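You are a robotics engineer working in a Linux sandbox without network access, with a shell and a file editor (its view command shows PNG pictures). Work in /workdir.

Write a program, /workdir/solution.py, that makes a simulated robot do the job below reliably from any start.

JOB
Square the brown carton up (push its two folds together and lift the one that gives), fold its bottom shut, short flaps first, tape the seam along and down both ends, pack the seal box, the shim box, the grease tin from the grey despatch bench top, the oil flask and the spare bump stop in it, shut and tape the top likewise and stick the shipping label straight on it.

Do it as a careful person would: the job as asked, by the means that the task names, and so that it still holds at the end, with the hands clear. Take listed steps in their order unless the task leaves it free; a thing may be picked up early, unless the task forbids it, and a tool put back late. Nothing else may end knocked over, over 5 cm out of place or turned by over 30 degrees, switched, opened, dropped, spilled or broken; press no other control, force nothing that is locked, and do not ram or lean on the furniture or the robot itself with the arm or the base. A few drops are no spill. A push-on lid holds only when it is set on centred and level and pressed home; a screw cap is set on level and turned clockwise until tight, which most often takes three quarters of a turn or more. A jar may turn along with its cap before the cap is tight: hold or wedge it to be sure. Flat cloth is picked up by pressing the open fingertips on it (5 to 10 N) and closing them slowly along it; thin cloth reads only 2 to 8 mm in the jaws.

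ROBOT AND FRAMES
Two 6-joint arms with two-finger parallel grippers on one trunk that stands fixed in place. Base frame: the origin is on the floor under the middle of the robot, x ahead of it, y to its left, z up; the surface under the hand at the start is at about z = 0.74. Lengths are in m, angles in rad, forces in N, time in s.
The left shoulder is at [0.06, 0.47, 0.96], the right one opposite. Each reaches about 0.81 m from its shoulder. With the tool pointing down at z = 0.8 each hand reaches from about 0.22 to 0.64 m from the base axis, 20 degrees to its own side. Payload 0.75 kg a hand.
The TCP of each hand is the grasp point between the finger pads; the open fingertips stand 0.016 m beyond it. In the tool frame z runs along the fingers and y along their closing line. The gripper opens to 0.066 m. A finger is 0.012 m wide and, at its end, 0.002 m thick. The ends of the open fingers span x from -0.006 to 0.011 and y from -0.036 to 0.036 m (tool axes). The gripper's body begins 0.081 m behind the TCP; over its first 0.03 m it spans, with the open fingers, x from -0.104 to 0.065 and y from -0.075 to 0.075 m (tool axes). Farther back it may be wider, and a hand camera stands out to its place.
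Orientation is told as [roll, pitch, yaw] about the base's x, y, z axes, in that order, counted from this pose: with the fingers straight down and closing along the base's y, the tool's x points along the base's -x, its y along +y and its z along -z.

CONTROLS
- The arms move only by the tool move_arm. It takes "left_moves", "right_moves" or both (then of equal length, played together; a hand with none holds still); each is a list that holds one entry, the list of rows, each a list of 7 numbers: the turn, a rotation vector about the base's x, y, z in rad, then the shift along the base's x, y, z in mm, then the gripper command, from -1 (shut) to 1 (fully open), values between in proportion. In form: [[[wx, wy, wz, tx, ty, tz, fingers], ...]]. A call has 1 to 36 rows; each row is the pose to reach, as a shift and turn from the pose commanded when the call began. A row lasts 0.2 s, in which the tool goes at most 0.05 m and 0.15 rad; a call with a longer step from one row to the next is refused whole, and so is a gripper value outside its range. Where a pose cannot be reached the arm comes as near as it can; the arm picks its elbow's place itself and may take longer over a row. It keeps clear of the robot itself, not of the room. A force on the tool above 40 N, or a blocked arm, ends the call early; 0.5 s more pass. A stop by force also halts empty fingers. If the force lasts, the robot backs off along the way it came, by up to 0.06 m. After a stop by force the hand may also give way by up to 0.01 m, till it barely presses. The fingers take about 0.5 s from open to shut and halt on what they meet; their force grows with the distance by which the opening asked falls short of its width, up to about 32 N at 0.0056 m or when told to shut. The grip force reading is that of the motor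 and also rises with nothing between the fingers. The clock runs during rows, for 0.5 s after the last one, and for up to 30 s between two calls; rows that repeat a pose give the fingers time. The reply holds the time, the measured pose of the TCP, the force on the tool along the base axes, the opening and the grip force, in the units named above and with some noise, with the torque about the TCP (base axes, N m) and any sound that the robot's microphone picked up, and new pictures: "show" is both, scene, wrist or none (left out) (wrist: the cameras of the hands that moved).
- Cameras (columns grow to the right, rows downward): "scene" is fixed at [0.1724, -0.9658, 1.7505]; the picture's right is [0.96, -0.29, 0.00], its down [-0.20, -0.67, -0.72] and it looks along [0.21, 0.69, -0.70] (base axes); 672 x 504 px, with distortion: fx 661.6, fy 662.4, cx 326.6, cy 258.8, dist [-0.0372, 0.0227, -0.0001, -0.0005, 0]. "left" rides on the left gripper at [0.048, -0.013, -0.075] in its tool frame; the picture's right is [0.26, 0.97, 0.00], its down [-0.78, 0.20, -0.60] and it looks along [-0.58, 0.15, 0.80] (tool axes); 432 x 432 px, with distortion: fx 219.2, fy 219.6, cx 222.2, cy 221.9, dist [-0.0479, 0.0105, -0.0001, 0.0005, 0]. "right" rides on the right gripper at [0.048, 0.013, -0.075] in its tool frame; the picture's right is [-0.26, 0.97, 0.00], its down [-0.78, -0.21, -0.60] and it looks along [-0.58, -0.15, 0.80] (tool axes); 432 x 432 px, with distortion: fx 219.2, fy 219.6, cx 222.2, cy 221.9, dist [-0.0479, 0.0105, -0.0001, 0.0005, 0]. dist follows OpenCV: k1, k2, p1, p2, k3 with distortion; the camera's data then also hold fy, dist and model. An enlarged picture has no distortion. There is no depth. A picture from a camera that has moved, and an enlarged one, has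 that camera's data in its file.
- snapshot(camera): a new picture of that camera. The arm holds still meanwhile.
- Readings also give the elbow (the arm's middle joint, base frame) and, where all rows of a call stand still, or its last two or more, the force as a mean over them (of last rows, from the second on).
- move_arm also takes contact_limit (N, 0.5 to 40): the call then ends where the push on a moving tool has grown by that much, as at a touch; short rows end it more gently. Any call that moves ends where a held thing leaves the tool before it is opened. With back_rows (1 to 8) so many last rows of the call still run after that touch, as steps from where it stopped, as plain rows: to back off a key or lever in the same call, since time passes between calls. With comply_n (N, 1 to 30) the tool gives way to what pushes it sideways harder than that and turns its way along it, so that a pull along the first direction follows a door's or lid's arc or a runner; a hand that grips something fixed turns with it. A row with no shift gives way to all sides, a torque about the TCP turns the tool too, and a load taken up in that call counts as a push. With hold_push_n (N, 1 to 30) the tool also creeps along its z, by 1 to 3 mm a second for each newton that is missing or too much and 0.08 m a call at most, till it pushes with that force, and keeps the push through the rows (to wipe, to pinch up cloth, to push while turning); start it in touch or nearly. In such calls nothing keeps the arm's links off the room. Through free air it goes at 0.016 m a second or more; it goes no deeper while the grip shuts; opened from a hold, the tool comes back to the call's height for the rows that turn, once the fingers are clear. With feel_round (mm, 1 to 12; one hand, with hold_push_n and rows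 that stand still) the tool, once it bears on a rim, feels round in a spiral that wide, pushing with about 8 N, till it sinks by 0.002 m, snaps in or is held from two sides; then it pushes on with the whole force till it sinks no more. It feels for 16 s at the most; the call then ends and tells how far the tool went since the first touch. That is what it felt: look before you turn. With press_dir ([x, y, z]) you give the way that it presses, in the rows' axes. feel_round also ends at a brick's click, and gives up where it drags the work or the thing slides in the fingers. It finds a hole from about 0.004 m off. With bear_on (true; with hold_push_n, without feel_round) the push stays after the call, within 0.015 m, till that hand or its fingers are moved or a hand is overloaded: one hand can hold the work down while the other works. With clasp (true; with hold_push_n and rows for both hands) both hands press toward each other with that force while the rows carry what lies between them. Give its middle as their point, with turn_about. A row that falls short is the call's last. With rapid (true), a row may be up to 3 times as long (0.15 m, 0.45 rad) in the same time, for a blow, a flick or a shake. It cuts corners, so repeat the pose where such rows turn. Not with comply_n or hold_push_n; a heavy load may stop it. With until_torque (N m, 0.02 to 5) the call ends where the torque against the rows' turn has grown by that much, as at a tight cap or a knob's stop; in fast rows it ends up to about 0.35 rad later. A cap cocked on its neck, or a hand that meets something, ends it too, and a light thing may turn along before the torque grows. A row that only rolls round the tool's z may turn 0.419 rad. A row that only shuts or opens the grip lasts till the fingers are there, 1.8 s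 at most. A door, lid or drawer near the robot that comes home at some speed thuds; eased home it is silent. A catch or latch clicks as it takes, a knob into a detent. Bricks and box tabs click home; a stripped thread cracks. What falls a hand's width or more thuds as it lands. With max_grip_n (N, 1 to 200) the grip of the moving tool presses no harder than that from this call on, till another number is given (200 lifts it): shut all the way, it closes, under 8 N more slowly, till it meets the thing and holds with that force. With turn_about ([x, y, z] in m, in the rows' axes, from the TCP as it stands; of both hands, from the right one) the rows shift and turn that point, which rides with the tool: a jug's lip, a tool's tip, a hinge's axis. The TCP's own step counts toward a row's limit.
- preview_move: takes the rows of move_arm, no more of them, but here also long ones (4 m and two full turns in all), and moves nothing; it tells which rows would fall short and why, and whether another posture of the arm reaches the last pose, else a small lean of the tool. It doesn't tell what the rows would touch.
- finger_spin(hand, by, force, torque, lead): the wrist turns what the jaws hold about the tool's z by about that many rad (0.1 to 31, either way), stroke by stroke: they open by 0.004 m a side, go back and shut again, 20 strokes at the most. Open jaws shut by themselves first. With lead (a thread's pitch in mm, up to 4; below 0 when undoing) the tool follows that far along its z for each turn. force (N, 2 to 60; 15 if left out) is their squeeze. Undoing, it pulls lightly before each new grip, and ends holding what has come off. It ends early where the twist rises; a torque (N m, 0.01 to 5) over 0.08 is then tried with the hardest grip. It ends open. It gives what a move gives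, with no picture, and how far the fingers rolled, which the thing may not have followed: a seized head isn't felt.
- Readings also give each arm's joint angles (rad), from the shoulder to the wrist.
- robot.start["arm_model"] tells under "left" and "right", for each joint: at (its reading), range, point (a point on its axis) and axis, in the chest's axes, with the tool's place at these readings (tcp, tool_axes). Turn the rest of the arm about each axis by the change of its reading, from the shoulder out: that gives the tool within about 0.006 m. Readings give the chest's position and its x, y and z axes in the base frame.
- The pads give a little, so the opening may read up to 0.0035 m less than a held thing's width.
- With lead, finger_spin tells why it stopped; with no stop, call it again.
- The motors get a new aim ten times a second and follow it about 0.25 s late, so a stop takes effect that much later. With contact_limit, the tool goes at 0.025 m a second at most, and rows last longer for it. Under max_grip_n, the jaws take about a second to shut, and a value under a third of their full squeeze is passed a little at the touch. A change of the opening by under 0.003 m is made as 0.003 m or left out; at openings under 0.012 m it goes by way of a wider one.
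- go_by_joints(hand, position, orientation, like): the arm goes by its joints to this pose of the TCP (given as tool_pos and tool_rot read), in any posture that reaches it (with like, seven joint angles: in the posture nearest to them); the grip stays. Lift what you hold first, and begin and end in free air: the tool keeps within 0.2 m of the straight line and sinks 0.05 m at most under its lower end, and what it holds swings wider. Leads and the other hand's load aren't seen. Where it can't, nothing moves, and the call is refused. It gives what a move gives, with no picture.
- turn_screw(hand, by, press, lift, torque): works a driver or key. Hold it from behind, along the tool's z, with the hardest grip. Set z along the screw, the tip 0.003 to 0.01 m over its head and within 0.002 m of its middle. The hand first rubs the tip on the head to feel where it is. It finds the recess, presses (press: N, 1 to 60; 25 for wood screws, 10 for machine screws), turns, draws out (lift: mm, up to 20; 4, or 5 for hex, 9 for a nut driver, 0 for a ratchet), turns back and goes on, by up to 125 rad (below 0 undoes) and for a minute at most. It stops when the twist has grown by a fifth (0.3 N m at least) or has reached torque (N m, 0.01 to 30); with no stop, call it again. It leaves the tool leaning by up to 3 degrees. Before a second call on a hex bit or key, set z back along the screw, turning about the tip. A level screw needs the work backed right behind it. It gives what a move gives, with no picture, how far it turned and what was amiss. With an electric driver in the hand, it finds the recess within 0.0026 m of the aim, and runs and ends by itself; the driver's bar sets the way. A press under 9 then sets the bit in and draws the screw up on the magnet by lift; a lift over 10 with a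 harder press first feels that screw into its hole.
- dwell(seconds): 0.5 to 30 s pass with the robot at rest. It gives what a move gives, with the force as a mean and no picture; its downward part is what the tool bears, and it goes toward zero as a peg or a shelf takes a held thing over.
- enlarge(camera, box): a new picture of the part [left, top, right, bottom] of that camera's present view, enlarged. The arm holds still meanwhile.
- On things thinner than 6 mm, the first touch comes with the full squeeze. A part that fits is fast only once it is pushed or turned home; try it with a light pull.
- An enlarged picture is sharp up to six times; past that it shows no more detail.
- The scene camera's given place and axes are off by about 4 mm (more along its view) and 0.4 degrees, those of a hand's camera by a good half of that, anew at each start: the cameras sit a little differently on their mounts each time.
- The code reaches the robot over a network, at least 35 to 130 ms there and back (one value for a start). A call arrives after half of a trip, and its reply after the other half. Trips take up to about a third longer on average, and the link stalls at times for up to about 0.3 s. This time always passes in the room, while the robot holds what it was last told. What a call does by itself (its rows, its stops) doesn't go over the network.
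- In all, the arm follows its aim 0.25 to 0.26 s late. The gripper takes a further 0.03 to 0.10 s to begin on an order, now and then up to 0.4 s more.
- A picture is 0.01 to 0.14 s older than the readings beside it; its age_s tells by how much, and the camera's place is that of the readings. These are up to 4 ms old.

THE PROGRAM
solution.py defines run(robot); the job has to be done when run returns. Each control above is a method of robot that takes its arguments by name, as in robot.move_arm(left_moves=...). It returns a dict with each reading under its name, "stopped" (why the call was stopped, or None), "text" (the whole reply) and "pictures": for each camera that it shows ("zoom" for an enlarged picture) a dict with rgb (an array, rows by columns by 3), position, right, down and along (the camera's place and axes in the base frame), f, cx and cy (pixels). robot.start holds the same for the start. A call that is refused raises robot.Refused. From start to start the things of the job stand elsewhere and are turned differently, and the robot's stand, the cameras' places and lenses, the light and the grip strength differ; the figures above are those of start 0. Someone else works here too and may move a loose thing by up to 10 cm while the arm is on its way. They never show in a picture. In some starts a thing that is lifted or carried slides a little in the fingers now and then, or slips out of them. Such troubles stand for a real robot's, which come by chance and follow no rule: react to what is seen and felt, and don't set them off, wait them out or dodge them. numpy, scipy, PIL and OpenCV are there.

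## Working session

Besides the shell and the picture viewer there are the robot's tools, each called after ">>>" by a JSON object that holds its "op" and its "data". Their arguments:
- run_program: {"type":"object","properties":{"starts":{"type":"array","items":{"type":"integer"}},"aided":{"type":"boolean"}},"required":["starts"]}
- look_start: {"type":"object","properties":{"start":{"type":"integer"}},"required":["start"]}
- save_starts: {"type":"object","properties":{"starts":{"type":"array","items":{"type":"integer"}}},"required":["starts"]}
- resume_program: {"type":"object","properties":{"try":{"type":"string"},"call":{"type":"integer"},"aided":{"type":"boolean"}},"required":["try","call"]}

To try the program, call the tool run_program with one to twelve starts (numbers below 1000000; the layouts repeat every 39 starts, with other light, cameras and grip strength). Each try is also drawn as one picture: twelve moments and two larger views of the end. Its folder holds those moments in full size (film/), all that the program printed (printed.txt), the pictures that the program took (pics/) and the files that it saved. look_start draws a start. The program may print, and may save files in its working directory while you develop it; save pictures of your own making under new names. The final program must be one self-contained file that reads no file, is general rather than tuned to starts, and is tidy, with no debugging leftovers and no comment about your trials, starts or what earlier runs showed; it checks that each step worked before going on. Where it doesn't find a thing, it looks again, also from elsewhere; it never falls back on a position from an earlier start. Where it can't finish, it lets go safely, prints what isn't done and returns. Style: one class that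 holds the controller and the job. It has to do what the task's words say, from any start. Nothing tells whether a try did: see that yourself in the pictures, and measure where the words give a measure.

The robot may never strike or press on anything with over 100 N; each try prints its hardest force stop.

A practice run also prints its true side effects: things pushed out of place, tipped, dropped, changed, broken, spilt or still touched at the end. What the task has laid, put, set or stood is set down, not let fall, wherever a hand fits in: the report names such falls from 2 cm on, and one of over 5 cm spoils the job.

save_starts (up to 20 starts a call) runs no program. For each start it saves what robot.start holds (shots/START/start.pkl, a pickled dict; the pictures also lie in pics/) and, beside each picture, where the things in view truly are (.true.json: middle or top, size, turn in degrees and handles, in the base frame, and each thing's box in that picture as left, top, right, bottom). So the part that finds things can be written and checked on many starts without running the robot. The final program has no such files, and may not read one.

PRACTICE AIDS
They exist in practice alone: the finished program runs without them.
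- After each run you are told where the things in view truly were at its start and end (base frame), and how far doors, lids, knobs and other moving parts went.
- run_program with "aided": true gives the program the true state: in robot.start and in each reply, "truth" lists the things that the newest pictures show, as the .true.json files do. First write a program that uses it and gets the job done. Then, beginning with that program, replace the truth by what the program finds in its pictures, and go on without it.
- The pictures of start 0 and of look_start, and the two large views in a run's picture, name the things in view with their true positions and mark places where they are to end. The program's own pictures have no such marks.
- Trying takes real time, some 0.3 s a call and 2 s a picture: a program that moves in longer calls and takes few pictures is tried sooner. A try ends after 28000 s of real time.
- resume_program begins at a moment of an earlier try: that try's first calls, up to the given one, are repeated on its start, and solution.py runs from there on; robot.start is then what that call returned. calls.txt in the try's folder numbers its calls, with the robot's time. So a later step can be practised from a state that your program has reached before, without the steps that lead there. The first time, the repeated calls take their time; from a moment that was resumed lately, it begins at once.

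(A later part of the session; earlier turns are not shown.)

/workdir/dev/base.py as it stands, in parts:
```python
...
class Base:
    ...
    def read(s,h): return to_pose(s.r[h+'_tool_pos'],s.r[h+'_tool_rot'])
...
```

```bash
cd /workdir && cat src/f_carton.py
```

```text
    # ------------------------------------------------------------ squaring the carton

    def left_fold(self):
        return self.carton @ inverse(lying(np.eye(4), self.corner))

    def crowding(self, frames, corner):
        """By how much, summed over these frames, the carton comes too near to what stands fast."""
        points = np.array([carton_points(frame, corner, self.flaps) for frame in frames])
        return sum(np.maximum(0.03 - block_gap(self.blocks[name], points).min(axis=1), 0).sum() for name in FIXTURES)

    def drag_way(self, aim):
        """The flat carton's way to where its left fold shall lie: turning early or late, as keeps it clear of things."""
        middle = pose([(LENGTH + WIDTH) / 2, 0, 0])
        start = self.left_fold() @ middle
        change = difference(start, aim @ middle)
        ways = [[nudged(start, change * np.repeat([share**early, share ** (1 / early)], 3)) @ inverse(middle)
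                 for share in np.linspace(0, 1, 9)] for early in (1, 2, 0.5)]

        return min(ways, key=lambda way: self.crowding([lying(fold, 0) for fold in way], 0))

    def press_along(self, grip=1, **paths):
        """Presses the fingertips on a thing and draws it along their paths, leading on by as much as the soft arms trail."""
        press = {"hold_push_n": 6 / len(paths)}
        self.travel(grip=dict.fromkeys(paths, grip), **{hand: leaned(hand, shifted(path[0], 0.04 * Z)) for hand, path in paths.items()})
        self.move(speed=0.05, free=paths, **{hand: shifted(path[0], 0.006 * Z) for hand, path in paths.items()})
        self.move(speed=0.015, rest=10, options=press, **{hand: path[0] for hand, path in paths.items()})
        first = {hand: self.offset(hand) for hand in paths}
        self.move(speed=0.06, spin=0.3, options=press, **{hand: path[1:] for hand, path in paths.items()})
        self.move(speed=0.04, options=press,
                  **{hand: shifted(path[-1], (first[hand] - self.offset(hand)) * [1, 1, 0]) for hand, path in paths.items()})
        self.move(speed=0.06, free=paths,
                  **{hand: [shifted(path[-1], 0.003 * Z), leaned(hand, shifted(path[-1], 0.06 * Z))] for hand, path in paths.items()})

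    def drag(self):
        """Slides the flat carton to the place for squaring, with both hands if the left one reaches it."""
        aim = self.fold_place
        for slack in (0.006, 0.008, 0.012, 0.016, 0.02, 0.02, 0.025):
            if self.suits(partial(squaring, slide=self.slide), self.left_fold(), self.fold_place, slack):
                return
            way = self.drag_way(aim)
            paths = {"left": on_blank("left", way, 0.045), "right": on_blank("right", way, 0.33)}
            if min(-frame[2, 2] for frame in paths["left"]) < np.sin(55 * DEG):
                paths = {"right": on_blank("right", way, 0.21)}
                self.withdraw("left")
            self.press_along(**paths)
            self.note_carton(lying(way[-1], self.corner), self.corner, self.flaps)
            self.locate(corner=0.02, flaps=0.01)
            if "left" in paths:
                aim = beyond(aim, self.left_fold(), self.fold_place)
        raise Trouble("the flat carton could not be slid to its place")

    def open_blank(self, force):
        """Pushes the two folds together and lifts the right one, until the walls stay a little open."""
        fold = self.left_fold()
        steep = max(range(55, 69), key=lambda dip: dip - 1e3 * max(0.12 - self.posture("left", at_left_fold(fold, 0, 0, dip * DEG))[1], 0))

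        def folds(degrees, push, gap=0.0, lift=0.0):
            dip, down = np.interp(degrees, [30, 70], [steep, 51]) * DEG, (lift == 0) * 3 * Z
            return dict(left=pressed("left", at_left_fold(fold, -gap, lift, dip), push * fold[:3, 0] - 2 * down),
                        right=pressed("right", at_right_fold(fold, degrees * DEG, gap, lift), -push * fold[:3, 0] - (degrees == 0) * down))

        self.travel(grip={"left": 1, "right": 1}, **folds(0, 0, 0.01, 0.06))
        self.move(free=SIDE, **folds(0, 0, 0.01, 0.012))
        self.settle(*SIDE)
        self.move(speed=0.015, **folds(0, 0, 0.01))
        self.move(speed=0.03, **folds(0, 8))
        flat = self.span()
        for degrees, share in ((5, 0.9), (8, 1), (18, 0.8), (30, 0.6)):
            self.move(speed=0.04, **folds(degrees, share * force))
        opened = self.span() < flat - 0.008
        for degrees, push in ((45, 6), (60, 4.5), (75, 3.5)) if opened else ():
            self.move(speed=0.05, **folds(degrees, push))
        end = 25 * opened
        self.move(speed=0.06, **folds(end, 0, 0, 0.002))
        self.move(speed=0.1, free=SIDE, **folds(end, 0, 0.03, 0.03))
        self.note_carton(lying(fold, (2 + 16 * opened) * DEG), (2 + 16 * opened) * DEG, self.flaps)
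        self.locate(corner=0.2, flaps=0.02)

    def overbend(self):
        """Pushes the walls over, well past square, so that they spring back to about square.

        Where they would lean on the feeder, the carton is first slid away from it.
        """
        fold, rest, dip = self.left_fold(), self.corner / DEG, 51 * DEG

        def arc(start, end, rise=0.0):
            return [hooked(fold, degrees * DEG, np.interp(degrees, [55, 92, 135], [0.006, -0.008, -0.022]),
                           np.interp(degrees, [30, 70, 88, 135], [0.003, 0, -0.012, -0.009]) + rise * (135 - degrees) / 45)
                    for degrees in np.linspace(start, end, 8)[1:]]

        self.travel(grip={"left": 1, "right": 1}, left=at_left_fold(fold, -0.02, 0.04, dip), right=hooked(fold, self.corner, -0.02, 0.05))
        self.move(free=SIDE, left=at_left_fold(fold, -0.012, 0.008, dip), right=hooked(fold, self.corner, -0.02))
        self.move(speed=0.015, left=[at_left_fold(fold, x, 0, dip) for x in (-0.008, 0.002)],
                  right=[hooked(fold, self.corner, push) for push in (-0.01, 0.004)])
        self.move(speed=0.08, right=arc(rest, 92))
        places = [fold @ pose([x, y, 0]) for x in np.arange(0, 0.11, 0.02) for y in (0, -0.015)]
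        fold = self.best_place(places, overbending)
        if fold is not places[0]:
            self.move(speed=0.04, left=at_left_fold(fold, 0.003, 0, dip), right=arc(rest, 92)[-1])
        self.move(free=["left"], left=[at_left_fold(fold, x, z, dip) for x, z in ((-0.02, 0.008), (-0.07, 0.08), (-0.14, 0.18))])
        self.move(speed=0.06, right=arc(92, 135))
        self.call("dwell", seconds=10)
        self.move(speed=0.08, right=arc(135, 90, 0.024))
        self.move(free=["right"], right=hooked(fold, 90 * DEG, -0.05, 0.07))
        self.note_carton(lying(fold, np.pi / 2), np.pi / 2, self.flaps)
        self.locate(corner=0.25, flaps=0.02)

    def square(self):
        for force in (14, 18, 14, 22):
            if self.corner < 10 * DEG:
                self.drag()
                self.open_blank(force)
            if 10 * DEG <= self.corner < 68 * DEG:
                self.overbend()
            if self.corner >= 68 * DEG:
                return
        raise Trouble("the carton does not stay square")

    # ------------------------------------------------------------ carrying the carton between both hands

    def clasping(self, hand, way, spot, steepest):
        """The hand's roll and tilts along the carton's way that keep it best within reach and clear of things."""
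        tilts, best = np.arange(-steepest, steepest + 1, 4) * DEG, (np.inf,)
        blocks = [block for name, block in self.blocks.items() if name != "carton"]
        for roll in (1, -1):
            costs, paths, before = np.zeros(len(tilts)), [[] for _ in tilts], None
            for k, frame in enumerate(way):
                gap = 0.025 if k in (0, len(way) - 1) else 0.0
                joints, margins = map(np.array, zip(*[joints_for(hand, at_end_wall(hand, frame, spot, tilt, gap, roll)) for tilt in tilts]))
                middles, radii = map(np.array, zip(*[arm_balls(hand, angles) for angles in joints]))
                clear = np.min([block_gap(block, middles) - radii for block in blocks], axis=(0, 2))
                own = block_gap(carton_block(frame, np.pi / 2, self.flaps), middles + gap * SIDE[hand] * frame[:3, 0]) - radii
                steps = np.zeros((len(tilts), len(tilts))) if before is None else ((joints[:, None] - before) ** 2).sum(axis=2)
                steps = steps**2 + costs + 20 * (tilts[:, None] - tilts) ** 2
                costs = steps.min(axis=1) + 100 * np.maximum(0.3 - margins, 0) ** 2 + 2e4 * np.maximum(0.025 - clear, 0) ** 2
                costs += 4 * tilts**2
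                costs += 5e4 * np.maximum(0.006 - own[radii > 0.015].reshape(len(tilts), -1).min(axis=1), 0) ** 2
                paths, before = [paths[j] + [tilt] for j, tilt in zip(steps.argmin(axis=1), tilts)], joints
            best = min(best, (costs.min(), roll, paths[costs.argmin()]))
        return best[1:]

    def carry(self, way, spot, steepest):
        """Takes the carton along the way, clasped at three points of its end walls; the hand that stands squarer is shut."""
        aloft = {lift: [shifted(frame, lift * Z) for frame in way[1:-1]] for lift in np.arange(0, 0.08, 0.015)}
        way = [way[0], *aloft[min(aloft, key=lambda lift: self.crowding(aloft[lift], np.pi / 2) + 0.1 * lift)], way[-1]]
        grips = {hand: self.clasping(hand, way, spot, steepest) for hand in SIDE}
        shut = min(SIDE, key=lambda hand: np.abs(grips[hand][1]).max())
        clasp = dict(hold_push_n=6, clasp=True)

        def hands(part, gap=0.0, force=0.0, skew=0.0):
            return {hand: np.array([pressed(hand, at_end_wall(hand, frame, spot + skew * spot[1] * X, tilt, gap + 0.033 * abs(skew), roll),
                                            force * SIDE[hand] * frame[:3, 0])
                                    for frame, tilt in zip(way, tilts)])[part] for hand, (roll, tilts) in grips.items()}

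        def check():
            if abs(self.span() - LENGTH - 0.01) > 0.02:
                raise Trouble("the carton is not between the hands")

        skew = 1 / np.tan(self.corner)
        self.travel(grip={shut: -1, OTHER[shut]: 1}, **hands(0, 0.024, 0, skew))
        self.move(free=SIDE, **hands(0, 0.01, 0, skew))
        self.move(speed=0.02, rest=0, **hands(0, 0.002, 0, skew))
        self.move(speed=0.02, rest=0, **hands(0, 0, 8, skew / 2))
        self.move(rest=10, options=clasp, **hands(0, 0, 8))
        check()
        self.postures = list({round(frame[2, 2]): frame for frame in way if np.abs(frame[2, :3]).max() > 0.999}.values())
        self.blocks["carton"] = pose([*way[-1][:2, 3], TABLE]), np.array([0.17, 0.17, 0.27])
        self.move(speed=0.1, spin=0.5, rest=0, options=clasp, **hands(slice(1, -1), 0, 8))
        self.move(speed=0.02, options=clasp, **hands(-1, 0, 8))
        check()
        self.move(speed=0.06, free=SIDE, **hands(-1, 0.024))

    def stand_up(self):
        """Stands the squared carton on its top flaps; the open tube slips from hands that tilt much."""
        if self.carton[2, 2] < 0.5:
            self.square()
            way = standing_up(self.carton, self.pack_place)
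            self.carry(way, STANDING_SPOT, 12)
            self.note_carton(way[-1], (self.corner + np.pi / 2) / 2, self.flaps)
            self.locate(corner=0.15)

    def tow(self, way):
        """Draws the open carton over the bench by one of its long flaps."""
        angle = self.flaps[0]
        self.travel(grip={"left": 1, "right": 1}, **{hand: round_flap(hand, way[0], angle, 0.065) for hand in SIDE})
        self.move(speed=0.08, free=SIDE, **{hand: round_flap(hand, way[0], angle) for hand in SIDE})
        self.move(grip={"left": -1, "right": -1}, rest=6, options={"max_grip_n": 12})
        self.move(speed=0.06, spin=0.3, **{hand: [round_flap(hand, frame, angle) for frame in way[1:]] for hand in SIDE})
        self.move(grip={"left": 0, "right": 0}, rest=3)
        self.move(free=SIDE, **{hand: self.back_off(hand, 0.065) for hand in SIDE})

    def shift(self, work, place):
        """Slides the standing carton to the place for some work, unless it stands well enough.

        Each further go aims beyond the place by as much as the last one fell short.
        """
        aim = place = at_height(place, self.carton[2, 3] - TABLE)
        for slack in (0.006, 0.009, 0.013, 0.02, 0.025):
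            half_shut = 15 * DEG < self.flaps[0] < 75 * DEG
            if self.suits(work, self.carton, place, 0.025 if half_shut else slack):
                return
            if half_shut:
                self.spread_long_flaps()
            way = [blend(self.carton, aim, share) for share in np.linspace(0, 1, 7)]
            if self.flaps[0] > 75 * DEG:
                self.press_along(**{hand: [on_lid(hand, frame) for frame in way] for hand in SIDE})
            else:
                self.tow(way)
            self.note_carton(place, self.corner, self.flaps)
            self.locate(flaps=0.03)
            aim = beyond(aim, self.carton, place)
        raise Trouble("the carton could not be set at its place")

    def turn_over(self):
        """Turns the carton from its open flaps onto its taped bottom."""
        if self.flaps[4] < 1:
            if self.carton[2, 2] > 0.5:
                self.shift(packing, self.pack_place)
            way = turning_over(self.carton, shifted(self.pack_place, -0.005 * X))
            turned = self.carton[2, 2] < -0.5
            if not turned:
                self.carry(way, TURNING_SPOT, 28)
            self.note_carton((self.carton if turned else way[-1]) @ pose(axes=rot(X * np.pi)), np.pi / 2, np.r_[OPEN, SHUT])
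        self.locate(corner=0.03, flaps=0.1)
        self.withdraw("right")

    # ------------------------------------------------------------ folding the flaps

    def spread_long_flaps(self):
        """Bends both long flaps a little outward, since they bar the short ones if they lean in at all."""
        begin = np.clip(max(self.flaps[0], self.flaps[2]) / DEG + 22, 20, 65)

        def hands(*stations):
            return {hand: np.squeeze([inside_long_flap(hand, self.carton, *station) for station in stations]) for hand in SIDE}

        self.travel(grip={"left": -1, "right": -1}, **hands((begin, 0.05)))
        self.move(speed=0.08, free=SIDE, **hands((begin, 0)))
        self.move(speed=0.05, rest=12, **hands((0, 0), (-32, 0)))
        self.move(speed=0.08, free=SIDE, **hands((12, 0), (12, 0.05)))
        self.flaps[[0, 2]] = -12 * DEG
        self.locate(flaps=[0.1, 0.04, 0.1, 0.04])

    def fold_short_flaps(self):
        """Holds both short flaps far down in the carton for a while, so that they spring back to about level."""
        if self.barred or max(self.flaps[0], self.flaps[2]) > (-6 if self.flaps[4] > 1 else 8) * DEG:
            self.spread_long_flaps()
        begin = min(self.flaps[1], self.flaps[3], 60 * DEG) / DEG

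        def hands(angles, press=0.0):
            return {hand: [pressed(hand, frame, bending(2 + SIDE[hand], self.carton, degrees, begin))
                           for degrees, frame in zip(angles, on_short_flap(hand, self.carton, angles, press))] for hand in SIDE}

        self.travel(grip={"left": -1, "right": -1}, **{hand: path[0] for hand, path in hands([begin], -0.025).items()})
        self.move(free=SIDE, **hands([begin], -0.012))
        self.move(speed=0.04, **hands(np.linspace(begin, begin + 28, 4)))
        reached = [apply(on_short_flap(hand, self.carton, [begin + 28])[0], FINGERTIP) for hand in SIDE]
        self.barred = self.span() - np.linalg.norm(reached[0] - reached[1]) > 0.024
        if self.barred:
            raise Trouble("the short flaps do not give")
        self.move(speed=0.06, **hands(np.linspace(begin + 28, 158, 14)))
        self.call("dwell", seconds=12)
        self.move(speed=0.08, **{hand: on_short_flap(hand, self.carton, np.linspace(150, 70, 7)) for hand in SIDE})
        self.move(free=SIDE, **{hand: self.raised(hand, 0.08) for hand in SIDE})
        self.flaps[[1, 3]] = 87 * DEG
        self.locate(flaps=[0.05, 0.02, 0.05, 0.02])

    def fold_long_flaps(self):
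        """Folds both long flaps down and leaves the left hand holding them."""
        carton, begin = self.carton, min(self.flaps[0], self.flaps[2]) / DEG

        def hands(angles, press):
            return {hand: [pressed(hand, on_long_flap(hand, carton, degrees, press), bending(1 + SIDE[hand], carton, degrees, begin) * [1, 1, 0])
                           for degrees in angles] for hand in SIDE}

        self.travel(grip={"left": 1, "right": -1}, **{hand: path[0] for hand, path in hands([begin], -0.025).items()})
        self.move(free=SIDE, **hands([begin], -0.012))
        self.move(speed=0.03, **hands(np.linspace(begin, max(begin, 45), 5), 0.004))
        self.move(speed=0.035, **hands(np.linspace(max(begin, 45), 90, 6), 0.004))
        self.move(speed=0.03, rest=2, left=pressed("left", on_long_flap("left", carton, 90, 0.003), -12 * Z))
        self.move(free=["right"], right=[self.back_off("right", 0.04), shifted(self.back_off("right", 0.1), 0.03 * Z)])
        self.note_carton(carton, self.corner, np.r_[SHUT, self.flaps[4:]])
        self.jammed = (self.tool("left") - on_long_flap("left", carton, 90))[2, 3] > 0.012
        if not self.jammed:
            self.locate(["right"], 0.03, 0.02)
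        if self.jammed or self.flaps[[0, 2]].min() < 80 * DEG:
            raise Trouble("the long flaps do not lie flat")
```

```bash
cd /workdir && cat src/g_tape.py src/h_job.py src/z_run.py
```

```text
    # ------------------------------------------------------------ taping

    def take_gun(self):
        """Raises the tape gun's handle in a light grip, so that it pivots to a steep lean in the fingers, then grips it hard."""

        def ease(place, lean, tilt):
            grasp = gun_grasp(lean, tilt)
            way = [leaned("right", place @ grasp @ pose(-0.09 * Z)), place @ grasp @ pose(-0.04 * Z), *raising(place, grasp)]
            middles, radii, _ = sweep([("right", frame) for frame in way[:3]], [])
            gaps = {name: (block_gap(block, middles) - radii).min() for name, block in self.blocks.items() if name not in ("tape gun", "bench")}
            body = min(gaps.pop("stand"), gaps.pop("right shoulder"))
            return min(room("right", way) / 0.18, body / 0.03, min(gaps.values()) / 0.01, 1) + 0.006 * lean - 0.015 * abs(tilt)

        def choose(place):
            return gun_grasp(*max(product((40, 30, 20, 10, 0), (0, 8, -8, 15, -15)), key=lambda angles: ease(place, *angles)))

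        grasp = self.pick("tape gun", "right", choose, 12)
        self.gun_way = raising(self.places["tape gun"], grasp)
        if not self.holds("right"):
            self.release("right", 0.02)
            raise Trouble("the tape gun was not gripped")
        self.move(speed=0.05, rest=3, right=self.gun_way[1:-1])
        self.move(grip={"right": -1}, rest=6, options={"max_grip_n": 200})
        self.move(speed=0.08, free=["right"], right=[self.gun_way[-1], leaned("right", shifted(self.gun_way[-1], 0.05 * Z))])
        self.held["right"] = "tape gun", inverse(gun_grasp(GUN_LEAN))

    def sight_gun(self):
        """Holds the tape gun over the carton's far end, and sees how it has come to sit in the fingers."""
        for station in ((0.16, 0.105), (0.13, 0.095), (0.18, 0.12)):
            grasp = inverse(self.held["right"][1])
            self.travel(right=leaned("right", gun_frame(self.carton, *station, 90) @ grasp))
            views, tool = [self.picture("left"), self.picture("scene")], self.tool("right")
            x, score = fit_shape(views, [self.eye(view) for view in views], lambda x: tape_boxes(tool @ inverse(nudged(grasp, x))),
                                 ("tape", "red"), [0.008, 0.002, 0.005, 0.01, 0.25, 0.01])
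            if score > 0.4:
                self.held["right"] = "tape gun", inverse(nudged(grasp, x))
                return score
        raise Trouble("the tape gun was not seen in the hand")

    def return_gun(self):
        """Lays the tape gun back; its head comes down first and turns it level in the fingers."""
        self.withdraw("left")
        self.travel(right=leaned("right", shifted(self.gun_way[-1], 0.03 * Z)))
        self.move(free=["right"], right=self.gun_way[:-3:-1])
        self.move(speed=0.035, right=self.gun_way[-3::-1])
        self.held["right"] = "tape gun", inverse(self.gun_way[0]) @ self.places["tape gun"]
        self.release("right", 0.022)
        self.move(free=["right"], right=[self.back_off("right", 0.025), leaned("right", shifted(self.back_off("right", 0.025), 0.1 * Z))])

    def roll(self, *stations, speed=0.04):
        """Takes the gun's roller through stations (x, z, dip, push along x, push along z) of the carton; gives where it got to."""
        gun = self.held["right"][1]
        self.move(speed=speed, right=[pressed("right", gun_frame(self.carton, x + 0.001 * along, z + 0.0005 * up, dip) @ inverse(gun),
                                              self.carton[:3, :3] @ [along, 0, up], apply(gun, ROLLER))
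                                      for x, z, dip, along, up in stations])
        return apply(inverse(self.carton) @ self.tool("right") @ gun, ROLLER)

    def tape_far_end(self):
        """Rolls the tape up the far end, feeling for the wall and its edge, and on to the top."""
        self.roll((AT_END + 0.022, AT_TOP + 0.025, 90, 0, 0), (AT_END + 0.018, 0.016, 90, 0, 0), speed=0.08)
        self.rest_free(["right"])
        wall = self.roll((AT_END + 0.005, 0.009, 90, 0, 0), (AT_END, 0.009, 90, -2.5, 0), speed=0.025)[0]
        self.roll((wall, 0.009, 90, -4.5, 0), (wall, 0.045, 90, -4.5, 0), speed=0.03)
        for z in np.arange(-0.012, 0.03, 0.005):
            if self.roll((wall, AT_TOP + z, 90, -3.5, 0), speed=0.03)[0] < wall - 0.018:
                break
        else:
            raise Trouble("the roller did not get over the far edge")
        self.roll((wall - 0.027, AT_TOP, 88, 0, -7), speed=0.025)
        if self.roll((0.04, AT_TOP, 80, -1, -8))[0] > 0.075:
            raise Trouble("the roller does not run along the seam")

    def tape_near_end(self):
        """Rolls the tape on along the seam and down the near end, and cuts it there."""
        level = self.roll((-0.03, AT_TOP, 60, -1, -7), (-0.08, AT_TOP, 36, -1, -6.5), (-0.1, AT_TOP, 35, -1, -6.5))[2]
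        for x in np.arange(-0.115, -0.165, -0.005):
            x, _, z = self.roll((x, AT_TOP, 35, -1, -6), speed=0.03)
            if z < level - 0.0065:
                break
        else:
            raise Trouble("the roller did not get over the near edge")
        wall = self.roll((x, 0.044, 35, 1, 0), (x + 0.003, 0.044, 35, 3, 0), speed=0.03)[0]
        self.roll((wall, 0.044, 35, 5, 0), (wall, 0.016, 35, 5, 0), speed=0.03)
        self.roll((wall, 0.017, 56, 3.5, 0))
        self.roll((-0.16, 0.017, 56, 0, 0), (-0.162, 0.095, 56, 0, 0), (-0.07, 0.125, 66, 0, 0), speed=0.06)
        self.rest_free(["right"])

    def run_tape(self):
        """Tapes the seam and both ends, while the left hand holds the carton: astride the seam, then beside it."""
        carton = self.carton
        self.tape_far_end()
        lifted = on_long_flap("left", carton, 90, -0.012)
        self.move(speed=0.06, free=["left"], left=[lifted, shifted(lifted, carton[:3, :3] @ [-0.02, 0, 0.028])])
        self.move(free=["left"], left=beside_seam(carton, -0.025))
        self.move(speed=0.05, left=[beside_seam(carton, 0.003), pressed("left", beside_seam(carton, 0.003), -12 * Z)])
        self.tape_near_end()
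        self.move(speed=0.06, free=["left"], left=[beside_seam(carton, -0.012), leaned("left", shifted(beside_seam(carton, 0), 0.08 * Z + 0.05 * carton[:3, 1]))])

    def tape_shares(self):
        """How much of the far end's upper part, of the seam and of the near end's upper part is seen to be taped."""
        carton, views = self.carton, []
        for hand, end in (("right", 1), ("left", -1)):
            target = apply(carton, [end * (LENGTH / 2 - 0.01), 0, ON_END - 0.01])
            places = [target + carton[:3, :3] @ [end * out, SIDE[hand] * aside, up]
                      for out, aside, up in ((0.17, 0.04, 0.17), (0.15, 0.1, 0.17), (0.12, 0.16, 0.17), (0.09, 0.16, 0.22))]
            views += self.look(hand, target, places)
        views.append(self.picture("scene"))
        down = np.linspace([LENGTH / 2 + CARD, 0, ON_END - 0.012], [LENGTH / 2 + CARD, 0, ON_END - 0.036], 6)
        seam = np.linspace([-0.106, 0, ON_END], [0.106, 0, ON_END], 40)
        shares = []
        for line, normal in ((down, X), (seam, Z), (down * [-1, 1, 1], -X)):
            points = apply(carton, line[:, None] + np.array([-0.006, 0.006, -0.06, -0.05, 0.05, 0.06])[:, None] * Y)
            taped = np.zeros((len(line), 2), bool)
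            for view in views:
                eye = self.eye(view)
                if unit(eye[:3, 3] - points[0, 0]) @ carton[:3, :3] @ normal > 0.15:
                    saturation = sample(view["saturation"], project(view, eye, points))
                    taped |= saturation[:, :2] > max(0.45, np.median(saturation[:, 2:]) + 0.1)
            shares.append(taped.all(axis=1).mean())
        return np.array(shares)

    def taped(self):
        return self.flaps[[0, 2]].min() > 75 * DEG and (self.tape_shares() >= [0.8, 0.92, 0.8]).all()

    def seal(self):
        """Folds the long flaps over the short ones and tapes them."""
        if self.taped():
            return
        if self.jammed:
            self.shift(packing, self.pack_place)
            self.fold_short_flaps()
        self.shift(taping, self.work_place)
        self.fold_long_flaps()
        self.spot("tape gun")
        self.take_gun()
        self.sight_gun()
        self.run_tape()
        self.return_gun()
        self.locate(corner=0.03, flaps=0.02)
        if not self.taped():
            raise Trouble("the tape does not cover the seam and both ends")

    # ------------------------------------------------------------ packing and labelling

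    def pack(self, name):
        """Sets an item down at its place in the carton."""

        def choose(place):
            for grasp in self.packing_grasps(name, place):
                return grasp
            raise Trouble(f"the {name} cannot be gripped for packing")

        if self.packed(name):
            print(f"The {name} slipped out of the fingers into the carton.")
            return
        self.spot(name)
        for _ in range(3):
            if not self.packing_grasps(name, self.places[name]):
                self.park(name)
        self.take_item(name, "left", choose)
        way = into_slot(self.carton, name, self.held["left"][1])
        over = leaned("left", way[0])
        self.travel(left=over)
        for end in (2, 4, 6):
            self.move(speed=0.06, left=way[max(end - 2, 1):end])
            if self.offset("left")[2] > 0.013:
                self.move(speed=0.08, free=["left"], left=way[end - 2:0:-1] + [over])
                self.locate(["left"], 0.02, 0.1)
                raise Trouble("the hand came down on a flap")
        self.move(speed=0.025, left=way[6:])
        if not self.holds("left"):
            raise Trouble(f"the {name} slipped out")
        self.release("left")
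        self.move(speed=0.08, free=["left"], left=[shifted(way[-1], 0.12 * Z), over])
        self.locate(["left"], 0.02, 0.05)
        if not self.packed(name):
            raise Trouble(f"the {name} is not in the carton")
        del self.blocks[name]

    def packed(self, name):
        return (np.abs(apply(inverse(self.carton), self.places[name][:3, 3])[:2]) < [LENGTH / 2, WIDTH / 2]).all()

    def take_label(self):
        """Peels the label off its feeder, with the hand swung so that the arm reaches both feeder and carton."""
        label = self.spot("label")
        places = [slid(self.carton, [x, y, turn]) for y in np.arange(0, -0.1, -0.03) for x, turn in ((0, 0), (0, 0.2), (-0.02, -0.2))]
        choices = product(places, sorted(range(-45, 41, 5), key=abs))
        place, self.label_swing = self.best_place(choices, lambda choice: labelling(label, choice[1], choice[0]))
        self.shift(partial(labelling, label, self.label_swing), place)
        self.withdraw("right")
        label = self.spot("label")
        way = peeling(label, self.label_swing)
        self.travel(grip={"left": -0.3}, left=way[0])
        self.settle("left")
        self.move(speed=0.05, free=["left"], left=way[1])
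        self.settle("left")
        self.move(grip={"left": -1}, rest=5, options={"max_grip_n": 200})
        self.move(speed=0.04, left=way[2:])
        self.move(free=["left"], left=self.raised("left", 0.12))
        if self.find_near("label", [self.picture("scene")], label, 0.01, 10) is not None:
            raise Trouble("the label did not come off its feeder")
        self.held["left"] = "label", inverse(way[1]) @ label

    def dab(self, x, y):
        """Presses the right fingertips on a spot of the label."""
        self.move(speed=0.06, free=["right"], right=[self.raised("right", 0.025), dabbing(self.carton, x, y, 0.012)])
        self.move(speed=0.025, right=dabbing(self.carton, x, y, -0.008))

    def lay_label(self):
        """Lays the label lengthwise on the carton's top, and lets it go once the right hand has pressed its far end on."""
        way = laying(self.carton, self.label_swing)
        self.travel(left=way[0])
        self.settle("left")
        self.move(speed=0.04, left=way[1:5])
        del self.held["left"]
        self.travel(grip={"right": -1}, right=dabbing(self.carton, 0.04, 0, 0.03))
        self.dab(0.035, 0)
        self.move(grip={"left": -0.7}, rest=3)
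        self.move(speed=0.03, left=way[5])
        self.move(free=["left"], left=way[6])

    def label_turn(self):
        """By how many degrees the label on the carton's top is askew, or None if it is not there."""
        middle, views = apply(self.carton, [0, LABEL_Y, ON_END]), self.views_of(self.carton[:3, 3], SIDE)
        maps, grid, _ = self.above(views, ["light"], middle[2], middle[:2] - 0.11, middle[:2] + 0.11, 0.0015)
        score, frame = match(maps, grid, THINGS["label"][3][:2], bearing(self.carton[:, 0]) + np.arange(-44, 45, 2) * DEG)
        if score < 0.25 or np.linalg.norm(frame[:3, 3] - middle) > 0.04:
            return None
        return (bearing(frame[:, 0]) - bearing(self.carton[:, 0])) / DEG

    def label(self):
        """Sticks the label on the carton's top and presses it down all over."""
        if "left" not in self.held and self.label_turn() is None:
            self.take_label()
        if "left" in self.held:
            self.lay_label()
        self.travel(grip={"right": -1}, right=dabbing(self.carton, 0.04, 0, 0.03))
        for x, y in product((0.04, 0.012, -0.016, -0.044), (0, 0.024, -0.024)):
            self.dab(x, y)
        self.move(free=["right"], right=self.raised("right", 0.08))
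        self.locate(corner=0.02, flaps=0.01)
        turn = self.label_turn()
        if turn is None:
            raise Trouble("the label is not on the carton")
        if abs(turn) > 8:
            print(f"The label is {abs(turn):.0f} degrees askew.")

    # ------------------------------------------------------------ the job

    def let_go(self, keep=None):
        """Gets both hands free, and empty but for the thing to keep."""
        for hand in SIDE:
            if hand in self.held and not self.holds(hand):
                self.release(hand, 0.066)
            if hand not in self.held and self.grip[hand] < -0.9:
                self.move(grip={hand: -0.5}, rest=3)
        for hand in SIDE:
            start = self.goal[hand] if hand in self.held else self.back_off(hand, 0.015)
            with suppress(Trouble):
                self.move(speed=0.06, free=[hand], **{hand: [start, leaned(hand, shifted(start, 0.06 * Z))]})
        for hand, (name, _) in list(self.held.items()):
            if name == "tape gun":
                self.return_gun()
            elif name != keep:
                self.set_down(hand, self.places[name])

    def recover(self):
        """Lets go after a step went wrong, and looks how the carton now stands."""
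        self.let_go(keep="label")
        if "carton" in self.blocks:
            self.locate(corner=0.2, flaps=0.3)
        self.upset = False

    def attempt(self, step, *arguments, tries=4):
        """Does a step, and begins it anew if it goes wrong."""
        for count in range(1, tries + 1):
            try:
                if self.upset:
                    self.recover()
                return step(*arguments)
            except Trouble as trouble:
                self.note_trouble(trouble)
                if count == tries:
                    raise

    def note_trouble(self, trouble):
        print("Trouble:", trouble)
        self.upset = True

    def prepare(self):
        self.survey()
        self.plan()

    def steps(self):
        return [("find the things", self.prepare), ("make room on the bench", self.clear_bench), ("square the carton up", self.square),
                ("stand it up", self.stand_up), ("fold the bottom's short flaps", self.fold_short_flaps),
                ("shut and tape the bottom", self.seal), ("turn the carton over", self.turn_over),
                *[(f"pack the {name}", self.pack, name) for name in SLOTS],
                ("fold the top's short flaps", self.fold_short_flaps), ("shut and tape the top", self.seal), ("stick the label on", self.label)]

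    def work(self):
        """Does the steps in turn, tells what could not be done and takes the hands away."""
        left_to_do = self.steps()
        try:
            while left_to_do:
                self.attempt(*left_to_do[0][1:])
                del left_to_do[0]
            print("The carton is packed, taped and labelled.")
        except Trouble:
            print("Not done:", "; ".join(step[0] for step in left_to_do))
            with suppress(Trouble):
                self.let_go()
        for hand in [*SIDE, *SIDE]:
            with suppress(Trouble):
                self.withdraw(hand)


def run(robot):
    Packer(robot).work()
```

```bash
cd /workdir && cp -r src src_before_tidy && (python3 -m black --version; python3 -m yapf --version; python3 -m autopep8 --version; python3 -m pycodestyle --version; python3 -m pyflakes --version) 2>&1 | head; awk 'length > 120 {print FILENAME": "FNR": "length}' src/*.py | awk -F: '{print $1}' | uniq -c; awk 'length > 120 {print FILENAME":"FNR}' src/*.py | wc -l
```

```text
python3.13: No module named black
python3.13: No module named yapf
python3.13: No module named autopep8
python3.13: No module named pycodestyle
python3.13: No module named pyflakes
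     14 src/a_geom.py
     12 src/a_poses.py
      7 src/b_vision.py
      4 src/c_motion.py
     13 src/d_look.py
     13 src/e_bench.py
     22 src/f_carton.py
     12 src/g_tape.py
      5 src/h_job.py
102
```

```bash
cd /workdir && cat > tmp/wrap.py <<'E'
"""Re-wraps the statements of a file that have a line over the limit (visual indent)."""
import sys,io,tokenize,ast,functools
LIM=120
def statements(text):
    cur=[]
    for t in tokenize.generate_tokens(io.StringIO(text).readline):
        if t.type in(tokenize.INDENT,tokenize.DEDENT,tokenize.NL,tokenize.ENDMARKER): continue
        if t.type==tokenize.COMMENT and not cur: continue
        if t.type==tokenize.NEWLINE: yield cur; cur=[]
        else: cur.append(t)
def words(toks,lines):
    out=[];f=0
    for i,t in enumerate(toks):
        gap=0 if i==0 else (t.start[1]-toks[i-1].end[1] if t.start[0]==toks[i-1].end[0] else (0 if toks[i-1].string in '([{' else 1))
        if t.type==tokenize.FSTRING_START:
            f+=1
            if f==1: st,g=t.start,gap
        if f:
            if t.type==tokenize.FSTRING_END:
                f-=1
                if not f: out.append((g,lines[st[0]-1][st[1]:t.end[1]]))
            continue
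        out.append((gap,t.string))
    return out
def wrap(W,ind):
    n=len(W); depth=[];d=0;cost=[None]*n; infor=[0]; lam=[0]
    for i,(g,w) in enumerate(W):
        if w in(')',']','}'): d-=1; infor.pop(); lam.pop()
        if d>0 and g and i:
            p=W[i-1][1]; c=None
            if w=='for': c=0 if not infor[-1] else 2
            elif p==',' and not infor[-1] and lam[-1]!=1: c=1
            elif w=='if': c=1 if infor[-1] else 8
            elif w in('and','or','else'): c=8
            elif w in('+','-') and W[i+1][0]: c=14
            elif w in('@','*','/') and W[i+1][0]: c=22
            if c is not None: cost[i]=c+10*d
        if w=='for': infor[-1]=1
        if w=='lambda': lam[-1]=1
        if w==':' and lam[-1]==1: lam[-1]=2
        if w in('(','[','{'): d+=1; infor.append(0); lam.append(0)
        depth.append(d)
    @functools.lru_cache(None)
    def go(i,stack):
        col=stack[-1][0] if stack else ind; st=list(stack); best=(1e9,None); s=' '*col; low=len(st); extra=0
        for j in range(i,n):
            g,w=W[j]
            if j>i and cost[j] is not None:
                c,r=go(j,tuple(st)); c+=cost[j]+extra+12+((LIM-len(s))/40)**2
                if c<best[0]: best=c,[s]+r
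            if j>i and cost[j] is not None and len(st)<len(stack) and len(st)<=low: extra+=25
            s+=(' '*g if j>i else '')+w
            if len(s)>LIM: return best
            if w in('(','[','{'): st.append((len(s),))
            if w in(')',']','}'): st.pop(); low=min(low,len(st))
        c=extra+((LIM-len(s))/70)**2
        return (c,[s]) if c<best[0] else best
    return go(0,())[1]
for fn in sys.argv[1:]:
    text=open(fn).read(); lines=text.split('\n'); head='' if not fn.split('/')[-1][0] in 'defgh' or 'final' in fn else 'class A:\n'
    full=head+text; L=full.split('\n'); edits=[]
    for toks in statements(full):
        if not toks: continue
        a,b=toks[0].start[0],toks[-1].end[0]
        if max(map(len,L[a-1:b]))<=LIM: continue
        r=None if toks[0].type==tokenize.STRING or any(t.type==tokenize.COMMENT for t in toks) else wrap(words(toks,L),toks[0].start[1])
        if r is None: print('MANUAL',fn,a-bool(head)); print('\n'.join(L[a-1:b])); continue
        edits.append((a,b,r))
    for a,b,r in edits[::-1]: L[a-1:b]=r
    new='\n'.join(L); assert ast.dump(ast.parse(new))==ast.dump(ast.parse(full))
    open(fn,'w').write(new[len(head):])
E
rm -rf tmp/w; mkdir tmp/w; cp src/*.py tmp/w/; python3 tmp/wrap.py tmp/w/*.py | head -60; diff -r src tmp/w | grep '^>' | cut -c3- | head -330
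```

```text
MANUAL tmp/w/a_poses.py 143
    """The way of the tool down to an item's place in the carton, for an item held at that frame of the tool.

    The hand is tilted and weaves, so that the fingers, the low and the high end of its rail pass the flaps' edges in turn.
    """
MANUAL tmp/w/d_look.py 47
        """Tool pose with the hand's camera at place and target in the part of its picture that the fingers leave free."""
MANUAL tmp/w/d_look.py 185
        """Looks for a thing from close by and from the side where it was last, else at its likeliest place on the bench."""
MANUAL tmp/w/e_bench.py 29
        """The first of the places where the work has room and is within reach, else the one that comes nearest to it."""
MANUAL tmp/w/e_bench.py 179
        """A free place for an item held by this grasp: out of the work's way if final, else just nearer to the left arm."""
MANUAL tmp/w/f_carton.py 13
        """The flat carton's way to where its left fold shall lie: turning early or late, as keeps it clear of things."""
MANUAL tmp/w/f_carton.py 23
        """Presses the fingertips on a thing and draws it along their paths, leading on by as much as the soft arms trail."""
MANUAL tmp/w/f_carton.py 144
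        """Takes the carton along the way, clasped at three points of its end walls; the hand that stands squarer is shut."""
MANUAL tmp/w/g_tape.py 5
        """Raises the tape gun's handle in a light grip, so that it pivots to a steep lean in the fingers, then grips it hard."""
MANUAL tmp/w/g_tape.py 52
        """Takes the gun's roller through stations (x, z, dip, push along x, push along z) of the carton; gives where it got to."""
MANUAL tmp/w/h_job.py 69
        """Lays the label lengthwise on the carton's top, and lets it go once the right hand has pressed its far end on."""
FINGER_EDGES = np.array([[0.0104, 0.0412, 0.004], [0.0086, 0.0332, 0.016], [-0.0017, 0.0332, 0.016],
                         [-0.0038, 0.0332, 0.004]])
FINGER_HULL = np.array([[x, y, z] for z, xs, ys in ((0.018, (-0.004, 0.011), (-0.002, 0.005)),
                                                    (-0.042, (-0.027, 0.027), (-0.002, 0.03)),
                                                    (-0.068, (-0.027, 0.027), (0, 0.03)))
                        for x in xs for y in ys])
SLOTS = {"seal box": ((-0.005, -0.04, 0), 16), "shim box": ((0.08, -0.04, 0), 36),
         "grease tin": ((-0.005, -0.04, 0.03), 24), "oil flask": ((0, 0.04, 0), 10),
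         "spare bump stop": ((0, 0.04, 0.028), 20)}
GUN_BALLS = np.array([[0.036, 0.01, 0.029, 0.056], [*ROLLER, 0.028], [0.1, -0.03, 0.029, 0.03],
                      [-0.14, -0.0165, 0.029, 0.02]])
           "orange": ((13, 28.5), (0.47, 2), 0.3), "red": ((-14, 11), (0.22, 2), 0.4),
           "green": ((120, 165), (0.17, 2), 0.25), "blue": ((208, 236), (0.2, 2), 0.6),
           "grey": ((-99, 399), (-1, 0.14), 0.66)}
BOARD = [("light", 4, (0.006, 0, 0.006, 0.21)), ("light", -3, (-0.006, 0, 0.006, 0.21)),
         ("grey", 2, (-0.006, 0, 0.006, 0.21)), ("light", 1, (0.04, 0, 0.04, 0.21))]
    white, around = (0, -0.26 * width, length, 0.74 * width), (0, -0.26 * width - 0.004, length + 0.006,
                                                               0.74 * width + 0.002)
THINGS = {"seal box": (0.0375, 0.025, 0.032, striped_box("blue", 0.0375, 0.025)),
          "shim box": (0.0275, 0.02, 0.022, striped_box("red", 0.0275, 0.02)),
          "grease tin": (0.0255, 0.0255, 0.026,
                         [("green", 1.4, (0, 0, 0.0255), (0, 0, 0.019)), ("green", -0.6, (0, 0, 0.011)),
                          ("green", -0.7, (0, 0, 0.031), (0, 0, 0.0255))]),
          "oil flask": (0.047, 0.022, 0.03,
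                        [("blue", 1, (-0.011, 0, 0.036, 0.022), (-0.011, 0, 0.029, 0.015)),
                         ("blue", -0.5, (-0.011, 0, 0.028, 0.014)), ("dark", 0.3, (0.04, 0, 0.006, 0.009)),
                         ("blue", -0.5, (-0.011, 0, 0.042, 0.028), (-0.011, 0, 0.036, 0.022))]),
          "spare bump stop": (0.022, 0.022,
                              0.04, [("orange", 1, (0, 0, 0.019), (0, 0, 0.007)),
                                     ("orange", -0.6, (0, 0, 0.03), (0, 0, 0.022)), ("light", -0.1, (0, 0, 0.006)),
                                     ("light", 0.1, (0, 0, 0.018), (0, 0, 0.007)), ("dark", 0.3, (0, 0, 0.006)),
                                     ("dark", -0.3, (0, 0, 0.018), (0, 0, 0.007))]),
          "label": (0.057, 0.038, 0.075, [("light", 1.3, (0, 0, 0.057, 0.038), (0, 0, 0.05, 0.031)),
                                          ("light", -1.3, (0, 0, 0.064, 0.045), (0, 0, 0.057, 0.038)),
                                          ("dark", 0.4, (0.025, 0, 0.056, 0.058), (0, 0, 0.06, 0.04))]),
          "tape gun": (0.1535, 0.0625, 0.05,
                       [("red", 0.5, (0.036, 0.01, 0.037)), ("red", -0.4, (0.036, 0.01, 0.05), (0.036, 0.01, 0.038)),
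                        ("red", 0.7, (-0.089, -0.0165, 0.064, 0.0105)),
                        ("red", -0.7, (-0.093, -0.0165, 0.068, 0.018), (-0.089, -0.0165, 0.064, 0.0105))]), }
    spot = np.array([LENGTH + WIDTH * np.cos(corner) - 0.066 / np.sin(dip) - push, 0,
                     2 * CARD + WIDTH * np.sin(corner) + lift])
        return [leaned(hand, fold @ tip_pose([x, 0, 0.015], slope([SIDE[hand], across, 0], 68 * DEG), -Z))
                for fold in folds]
    way = [start, shifted(start, 0.02 * Z)] + [middle @ pose(axes=rot(X * roll * DEG))
                                               for roll in range(rolled, 181, 18)]
    return leaned(hand,
                  carton @ tip_pose(spot, slope(SIDE[hand] * X, np.interp(degrees, [25, 50], [68, 48]) * DEG), -Z))
    way = [shifted(frame, place[:3, :3] @ [1 - np.cos(angle), 0, np.sin(angle)] * 0.19)
           for angle in np.linspace(0, pivot, 4)]
    return [pinching(label, [x, 0, z], 20, swing)
            for x, z in ((-0.085, 0.075), (-0.045, 0.075), (-0.055, 0.095), (-0.075, 0.155))]
    stations = (-0.029, 0.095), (-0.029, 0.06), (-0.037, 0.04), (-0.044, 0.02), (-0.047, 0.008), (-0.073,
                                                                                                  0.014), (-0.13, 0.06)
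    return joined(sweep(poses, [carton_points(lying(fold, corner), corner) for corner in np.array([2, 80]) * DEG]),
                  overbending(fold @ pose(slide * X)))
        poses += [("right", gun_frame(carton, x, z, dip) @ held)
                  for x, z, dip in ((0.14, 0.1, 90), (-0.145, 0.06, 35), (-0.14, 0, 35), (-0.16, 0, 56))]
    poses += [(hand, frame) for hand in SIDE for carton in (low, high)
              for frame in on_short_flap(hand, carton, (0, 150))]
    poses = [("left", frame) for frame in laying(place, swing)] + [("right", dabbing(place, x, 0, 0))
                                                                   for x in (-0.044, 0.04)]
    colours = colours[(colours.min(axis=1) > np.maximum(0.75 * colours.max(axis=1),
                                                        60)) & (colours[:, 2] > 0.95 * colours[:, 0])]
    return dict(maps, value=value, saturation=saturation,
                warmth=rgb[..., 0] - rgb[..., 2], dark=band(value, -1, 0.6, 0.3),
    return np.stack(np.meshgrid(*[np.arange(a, b, step) for a, b in zip(low, high)], [height], indexing="ij"), -1)[:, :,
                                                                                                                   0]
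            edges.append((which[found], spots[found], (pixels + normals * offsets[:, None])[found],
                          normals[found], scale))
            return np.concatenate([((project(view, eye, box_points(boxes, which, spots)) - pixels)
                                    * normals).sum(axis=1) / scale
    value, mount = np.median([view["value"] for view in views], axis=0), np.mean([view["mount"] for view in views],
                                                                                 axis=0)
        score = sum(cv2.filter2D(maps[name], -1, kernel, borderType=cv2.BORDER_REPLICATE)
                    for name, kernel in kernels.items())
        self.blocks = {"bench": (pose([0.7, 0, 0.37]), [0.48, 2, 0.37]),
                       "stand": (pose([-0.2, 0, 0.415]), [0.383, 0.61, 0.415]),
                       "board": board(pose([0.53, -0.15, TABLE]), 0.45),
                       "unseen": (pose([0.45, -0.2, TABLE]), [0.3, 0.7, 0.085])}
        self.blocks.update({hand + " shoulder": (pose(shoulder(hand) - 0.04 * Z), [0.055, 0.055, 0.09])
                            for hand in SIDE})
        ways = {hand: np.linspace(self.aim[hand], self.solve(hand, targets[hand], np.zeros(6))
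                                  if hand in targets else self.aim[hand], 15)
                    cv2.circle(hidden, np.clip(project(view, eye, middle), -9000, 9000).astype(int).tolist(),
                               int(size), 1, -1)
        for hand, targets in (("right", [(0.42, -0.6), (0.48, -0.22)]),
                              ("left", [(0.36, -0.04), (0.55, 0.2), (0.32, 0.28)])):
        seen = {hand: np.r_[np.zeros(12), camera_shift([view for view in views if view["camera"] == hand]), 0, 0, 0]
                for hand in SIDE}
            return {"left": seen["left"] + x[4:22], "right": seen["right"] + x[22:40],
                    "scene": np.r_[np.zeros(12), x[40:]]}
            x, score = fit_shape(views, [self.eye(view) for view in views], lambda x: carton_panels(*state(x)),
                                 ("card", "tape"), spread)
        guesses = [(frame, self.flaps[:4], np.r_[0.03, 0.03, 0.15, corner, np.broadcast_to(flaps, 4)])
                   for frame in self.postures]
            guesses += [(slid(frame, [0, 0, angle]), self.flaps[:4], wide)
                        for frame in self.postures for angle in (-0.7, 0, 0.7)]
        for size, step, turns in ((length + 0.02 + within, 0.003, np.arange(-degrees, degrees + 1, 10)),
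                                  (length + 0.02, 0.0012, np.arange(-10, 11))):
            maps, grid, _ = self.above(views, {part[0] for part in pattern}, TABLE + height, place[:2, 3] - size,
                                       place[:2, 3] + size, step)
                if self.find_near(name, self.overview() if again or not views else views, middle,
                                  0.45, least=0.25) is None:
                places = [target + (nearest + out) * heading(way + aside) + height * Z
                          for out in (0, 0.04, 0.08, 0.13, 0.18, -0.09)]
        foot = match({name: maps[name][90:, :225] for name in maps}, grid[90:, :225], BOARD,
                     np.arange(-15, 16, 2) * DEG)[1]
        return [standing(x + dx, y + dy, (degrees + turn) * DEG, height)
                for dx, dy, turn in steps if x + dx > self.near_edge + 0.085]
        self.work_place = self.best_place(self.places_near(max(0.35, edge + 0.12), -0.1, -38,
                                                           ON_END, (0, 8, -8, 16, -16, 24)),
                                          taping)
        self.pack_place = self.best_place(self.places_near(max(0.35, edge + 0.13), -0.05, -75, ON_END, (0, 6, -8, -16)),
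                                          packing)
        middles, radii, _ = joined(squaring(self.fold_place, 0), taping(self.work_place),
                                   packing(self.pack_place), between)
        over = min(self.posture(hand, way, joints)[1]
                   for way in (frame @ pose(-0.04 * Z), leaned(hand, shifted(frame, 0.06 * Z))))
        return [(shifted(frame, -0.01 * Z), half) if other == "bench" or other == "carton" and min(half) < 0.01
                else (frame, half) for other, (frame, half) in blocks.items() if other != name]
        self.move(free=[hand], speed=0.1,
                  **{hand: [self.back_off(hand, 0.04), leaned(hand, shifted(self.back_off(hand, 0.04), 0.05 * Z))]})
        spots = level_grid((max(self.near_edge, 0.2) + size + 0.01, -0.2), (0.66, self.left_edge - size - 0.005),
                           0.02, TABLE).reshape(-1, 3)
        for final, (hand, leans) in product((True, False), (("left", [max(lean, 0), 10, 25, 40, 50, -20]),
                                                            ("right", [45, 30, 15, 0]))):
            return np.minimum(gaps, 0.03).sum() + 10 * min(inside, 0) - 0.2 * np.linalg.norm(middles[-1].mean(axis=0)
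                                                                                             - shoulder("left"))
        self.travel(grip=dict.fromkeys(paths, grip),
                    **{hand: leaned(hand, shifted(path[0], 0.04 * Z)) for hand, path in paths.items()})
        self.move(speed=0.04, options=press, **{hand: shifted(path[-1], (first[hand] - self.offset(hand)) * [1, 1, 0])
                                                for hand, path in paths.items()})
                  **{hand: [shifted(path[-1], 0.003 * Z), leaned(hand, shifted(path[-1], 0.06 * Z))]
                     for hand, path in paths.items()})
        steep = max(range(55, 69), key=lambda dip: dip
                    - 1e3 * max(0.12 - self.posture("left", at_left_fold(fold, 0, 0, dip * DEG))[1], 0))
                        right=pressed("right", at_right_fold(fold, degrees * DEG, gap, lift),
                                      -push * fold[:3, 0] - (degrees == 0) * down))
                           np.interp(degrees, [30, 70, 88, 135], [0.003, 0, -0.012, -0.009])
                           + rise * (135 - degrees) / 45) for degrees in np.linspace(start, end, 8)[1:]]
        self.travel(grip={"left": 1, "right": 1}, left=at_left_fold(fold, -0.02, 0.04, dip),
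                    right=hooked(fold, self.corner, -0.02, 0.05))
        self.move(free=["left"],
                  left=[at_left_fold(fold, x, z, dip) for x, z in ((-0.02, 0.008), (-0.07, 0.08), (-0.14, 0.18))])
                joints, margins = map(np.array, zip(*[joints_for(hand, at_end_wall(hand, frame, spot, tilt, gap, roll))
                                                      for tilt in tilts]))
                own = block_gap(carton_block(frame, np.pi / 2, self.flaps),
                                middles + gap * SIDE[hand] * frame[:3, 0]) - radii
                steps = np.zeros((len(tilts),
                                  len(tilts))) if before is None else ((joints[:, None] - before) ** 2).sum(axis=2)
                costs = steps.min(axis=1) + 100 * np.maximum(0.3 - margins, 0) ** 2 + 2e4 * np.maximum(0.025 - clear,
                                                                                                       0) ** 2
            return {hand: np.array([pressed(hand, at_end_wall(hand, frame, spot + skew * spot[1] * X,
                                                              tilt, gap + 0.033 * abs(skew), roll),
                                    for frame, tilt in zip(way, tilts)])[part]
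                    for hand, (roll, tilts) in grips.items()}
        self.postures = list({round(frame[2, 2]): frame
                              for frame in way if np.abs(frame[2, :3]).max() > 0.999}.values())
        self.move(speed=0.06, spin=0.3,
                  **{hand: [round_flap(hand, frame, angle) for frame in way[1:]] for hand in SIDE})
            self.note_carton((self.carton if turned else way[-1]) @ pose(axes=rot(X * np.pi)),
                             np.pi / 2, np.r_[OPEN, SHUT])
            return {hand: np.squeeze([inside_long_flap(hand, self.carton, *station) for station in stations])
                    for hand in SIDE}
                           for degrees, frame in zip(angles, on_short_flap(hand, self.carton, angles, press))]
                    for hand in SIDE}
            return {hand: [pressed(hand, on_long_flap(hand, carton, degrees, press),
                                   bending(1 + SIDE[hand], carton, degrees, begin) * [1, 1, 0]) for degrees in angles]
                    for hand in SIDE}
            way = [leaned("right", place @ grasp @ pose(-0.09 * Z)), place @ grasp @ pose(-0.04 * Z),
                   *raising(place, grasp)]
            gaps = {name: (block_gap(block, middles) - radii).min()
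                    for name, block in self.blocks.items() if name not in ("tape gun", "bench")}
            return min(room("right", way) / 0.18, body / 0.03, min(gaps.values()) / 0.01,
                       1) + 0.006 * lean - 0.015 * abs(tilt)
            return gun_grasp(*max(product((40, 30, 20, 10, 0), (0, 8, -8, 15, -15)),
                                  key=lambda angles: ease(place, *angles)))
        self.move(speed=0.08, free=["right"],
                  right=[self.gun_way[-1], leaned("right", shifted(self.gun_way[-1], 0.05 * Z))])
            x, score = fit_shape(views, [self.eye(view) for view in views],
                                 lambda x: tape_boxes(tool @ inverse(nudged(grasp, x))), ("tape", "red"),
                                 [0.008, 0.002, 0.005, 0.01, 0.25, 0.01])
        self.move(free=["right"], right=[self.back_off("right", 0.025),
                                         leaned("right", shifted(self.back_off("right", 0.025), 0.1 * Z))])
        self.move(speed=speed, right=[pressed("right", gun_frame(self.carton, x + 0.001 * along, z + 0.0005 * up, dip)
                                              @ inverse(gun), self.carton[:3, :3] @ [along, 0, up], apply(gun, ROLLER))
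        self.move(speed=0.06, free=["left"],
                  left=[beside_seam(carton, -0.012),
                        leaned("left", shifted(beside_seam(carton, 0), 0.08 * Z + 0.05 * carton[:3, 1]))])
                      for out, aside, up in ((0.17, 0.04, 0.17), (0.15, 0.1, 0.17), (0.12, 0.16, 0.17),
                                             (0.09, 0.16, 0.22))]
        places = [slid(self.carton, [x, y, turn])
                  for y in np.arange(0, -0.1, -0.03) for x, turn in ((0, 0), (0, 0.2), (-0.02, -0.2))]
        score, frame = match(maps, grid, THINGS["label"][3][:2],
                             bearing(self.carton[:, 0]) + np.arange(-44, 45, 2) * DEG)
        return [("find the things", self.prepare), ("make room on the bench", self.clear_bench),
                ("square the carton up", self.square), ("stand it up", self.stand_up),
                ("fold the bottom's short flaps", self.fold_short_flaps), ("shut and tape the bottom", self.seal),
                ("turn the carton over", self.turn_over), *[(f"pack the {name}", self.pack, name) for name in SLOTS],
                ("fold the top's short flaps", self.fold_short_flaps), ("shut and tape the top", self.seal),
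                ("stick the label on", self.label)]
```

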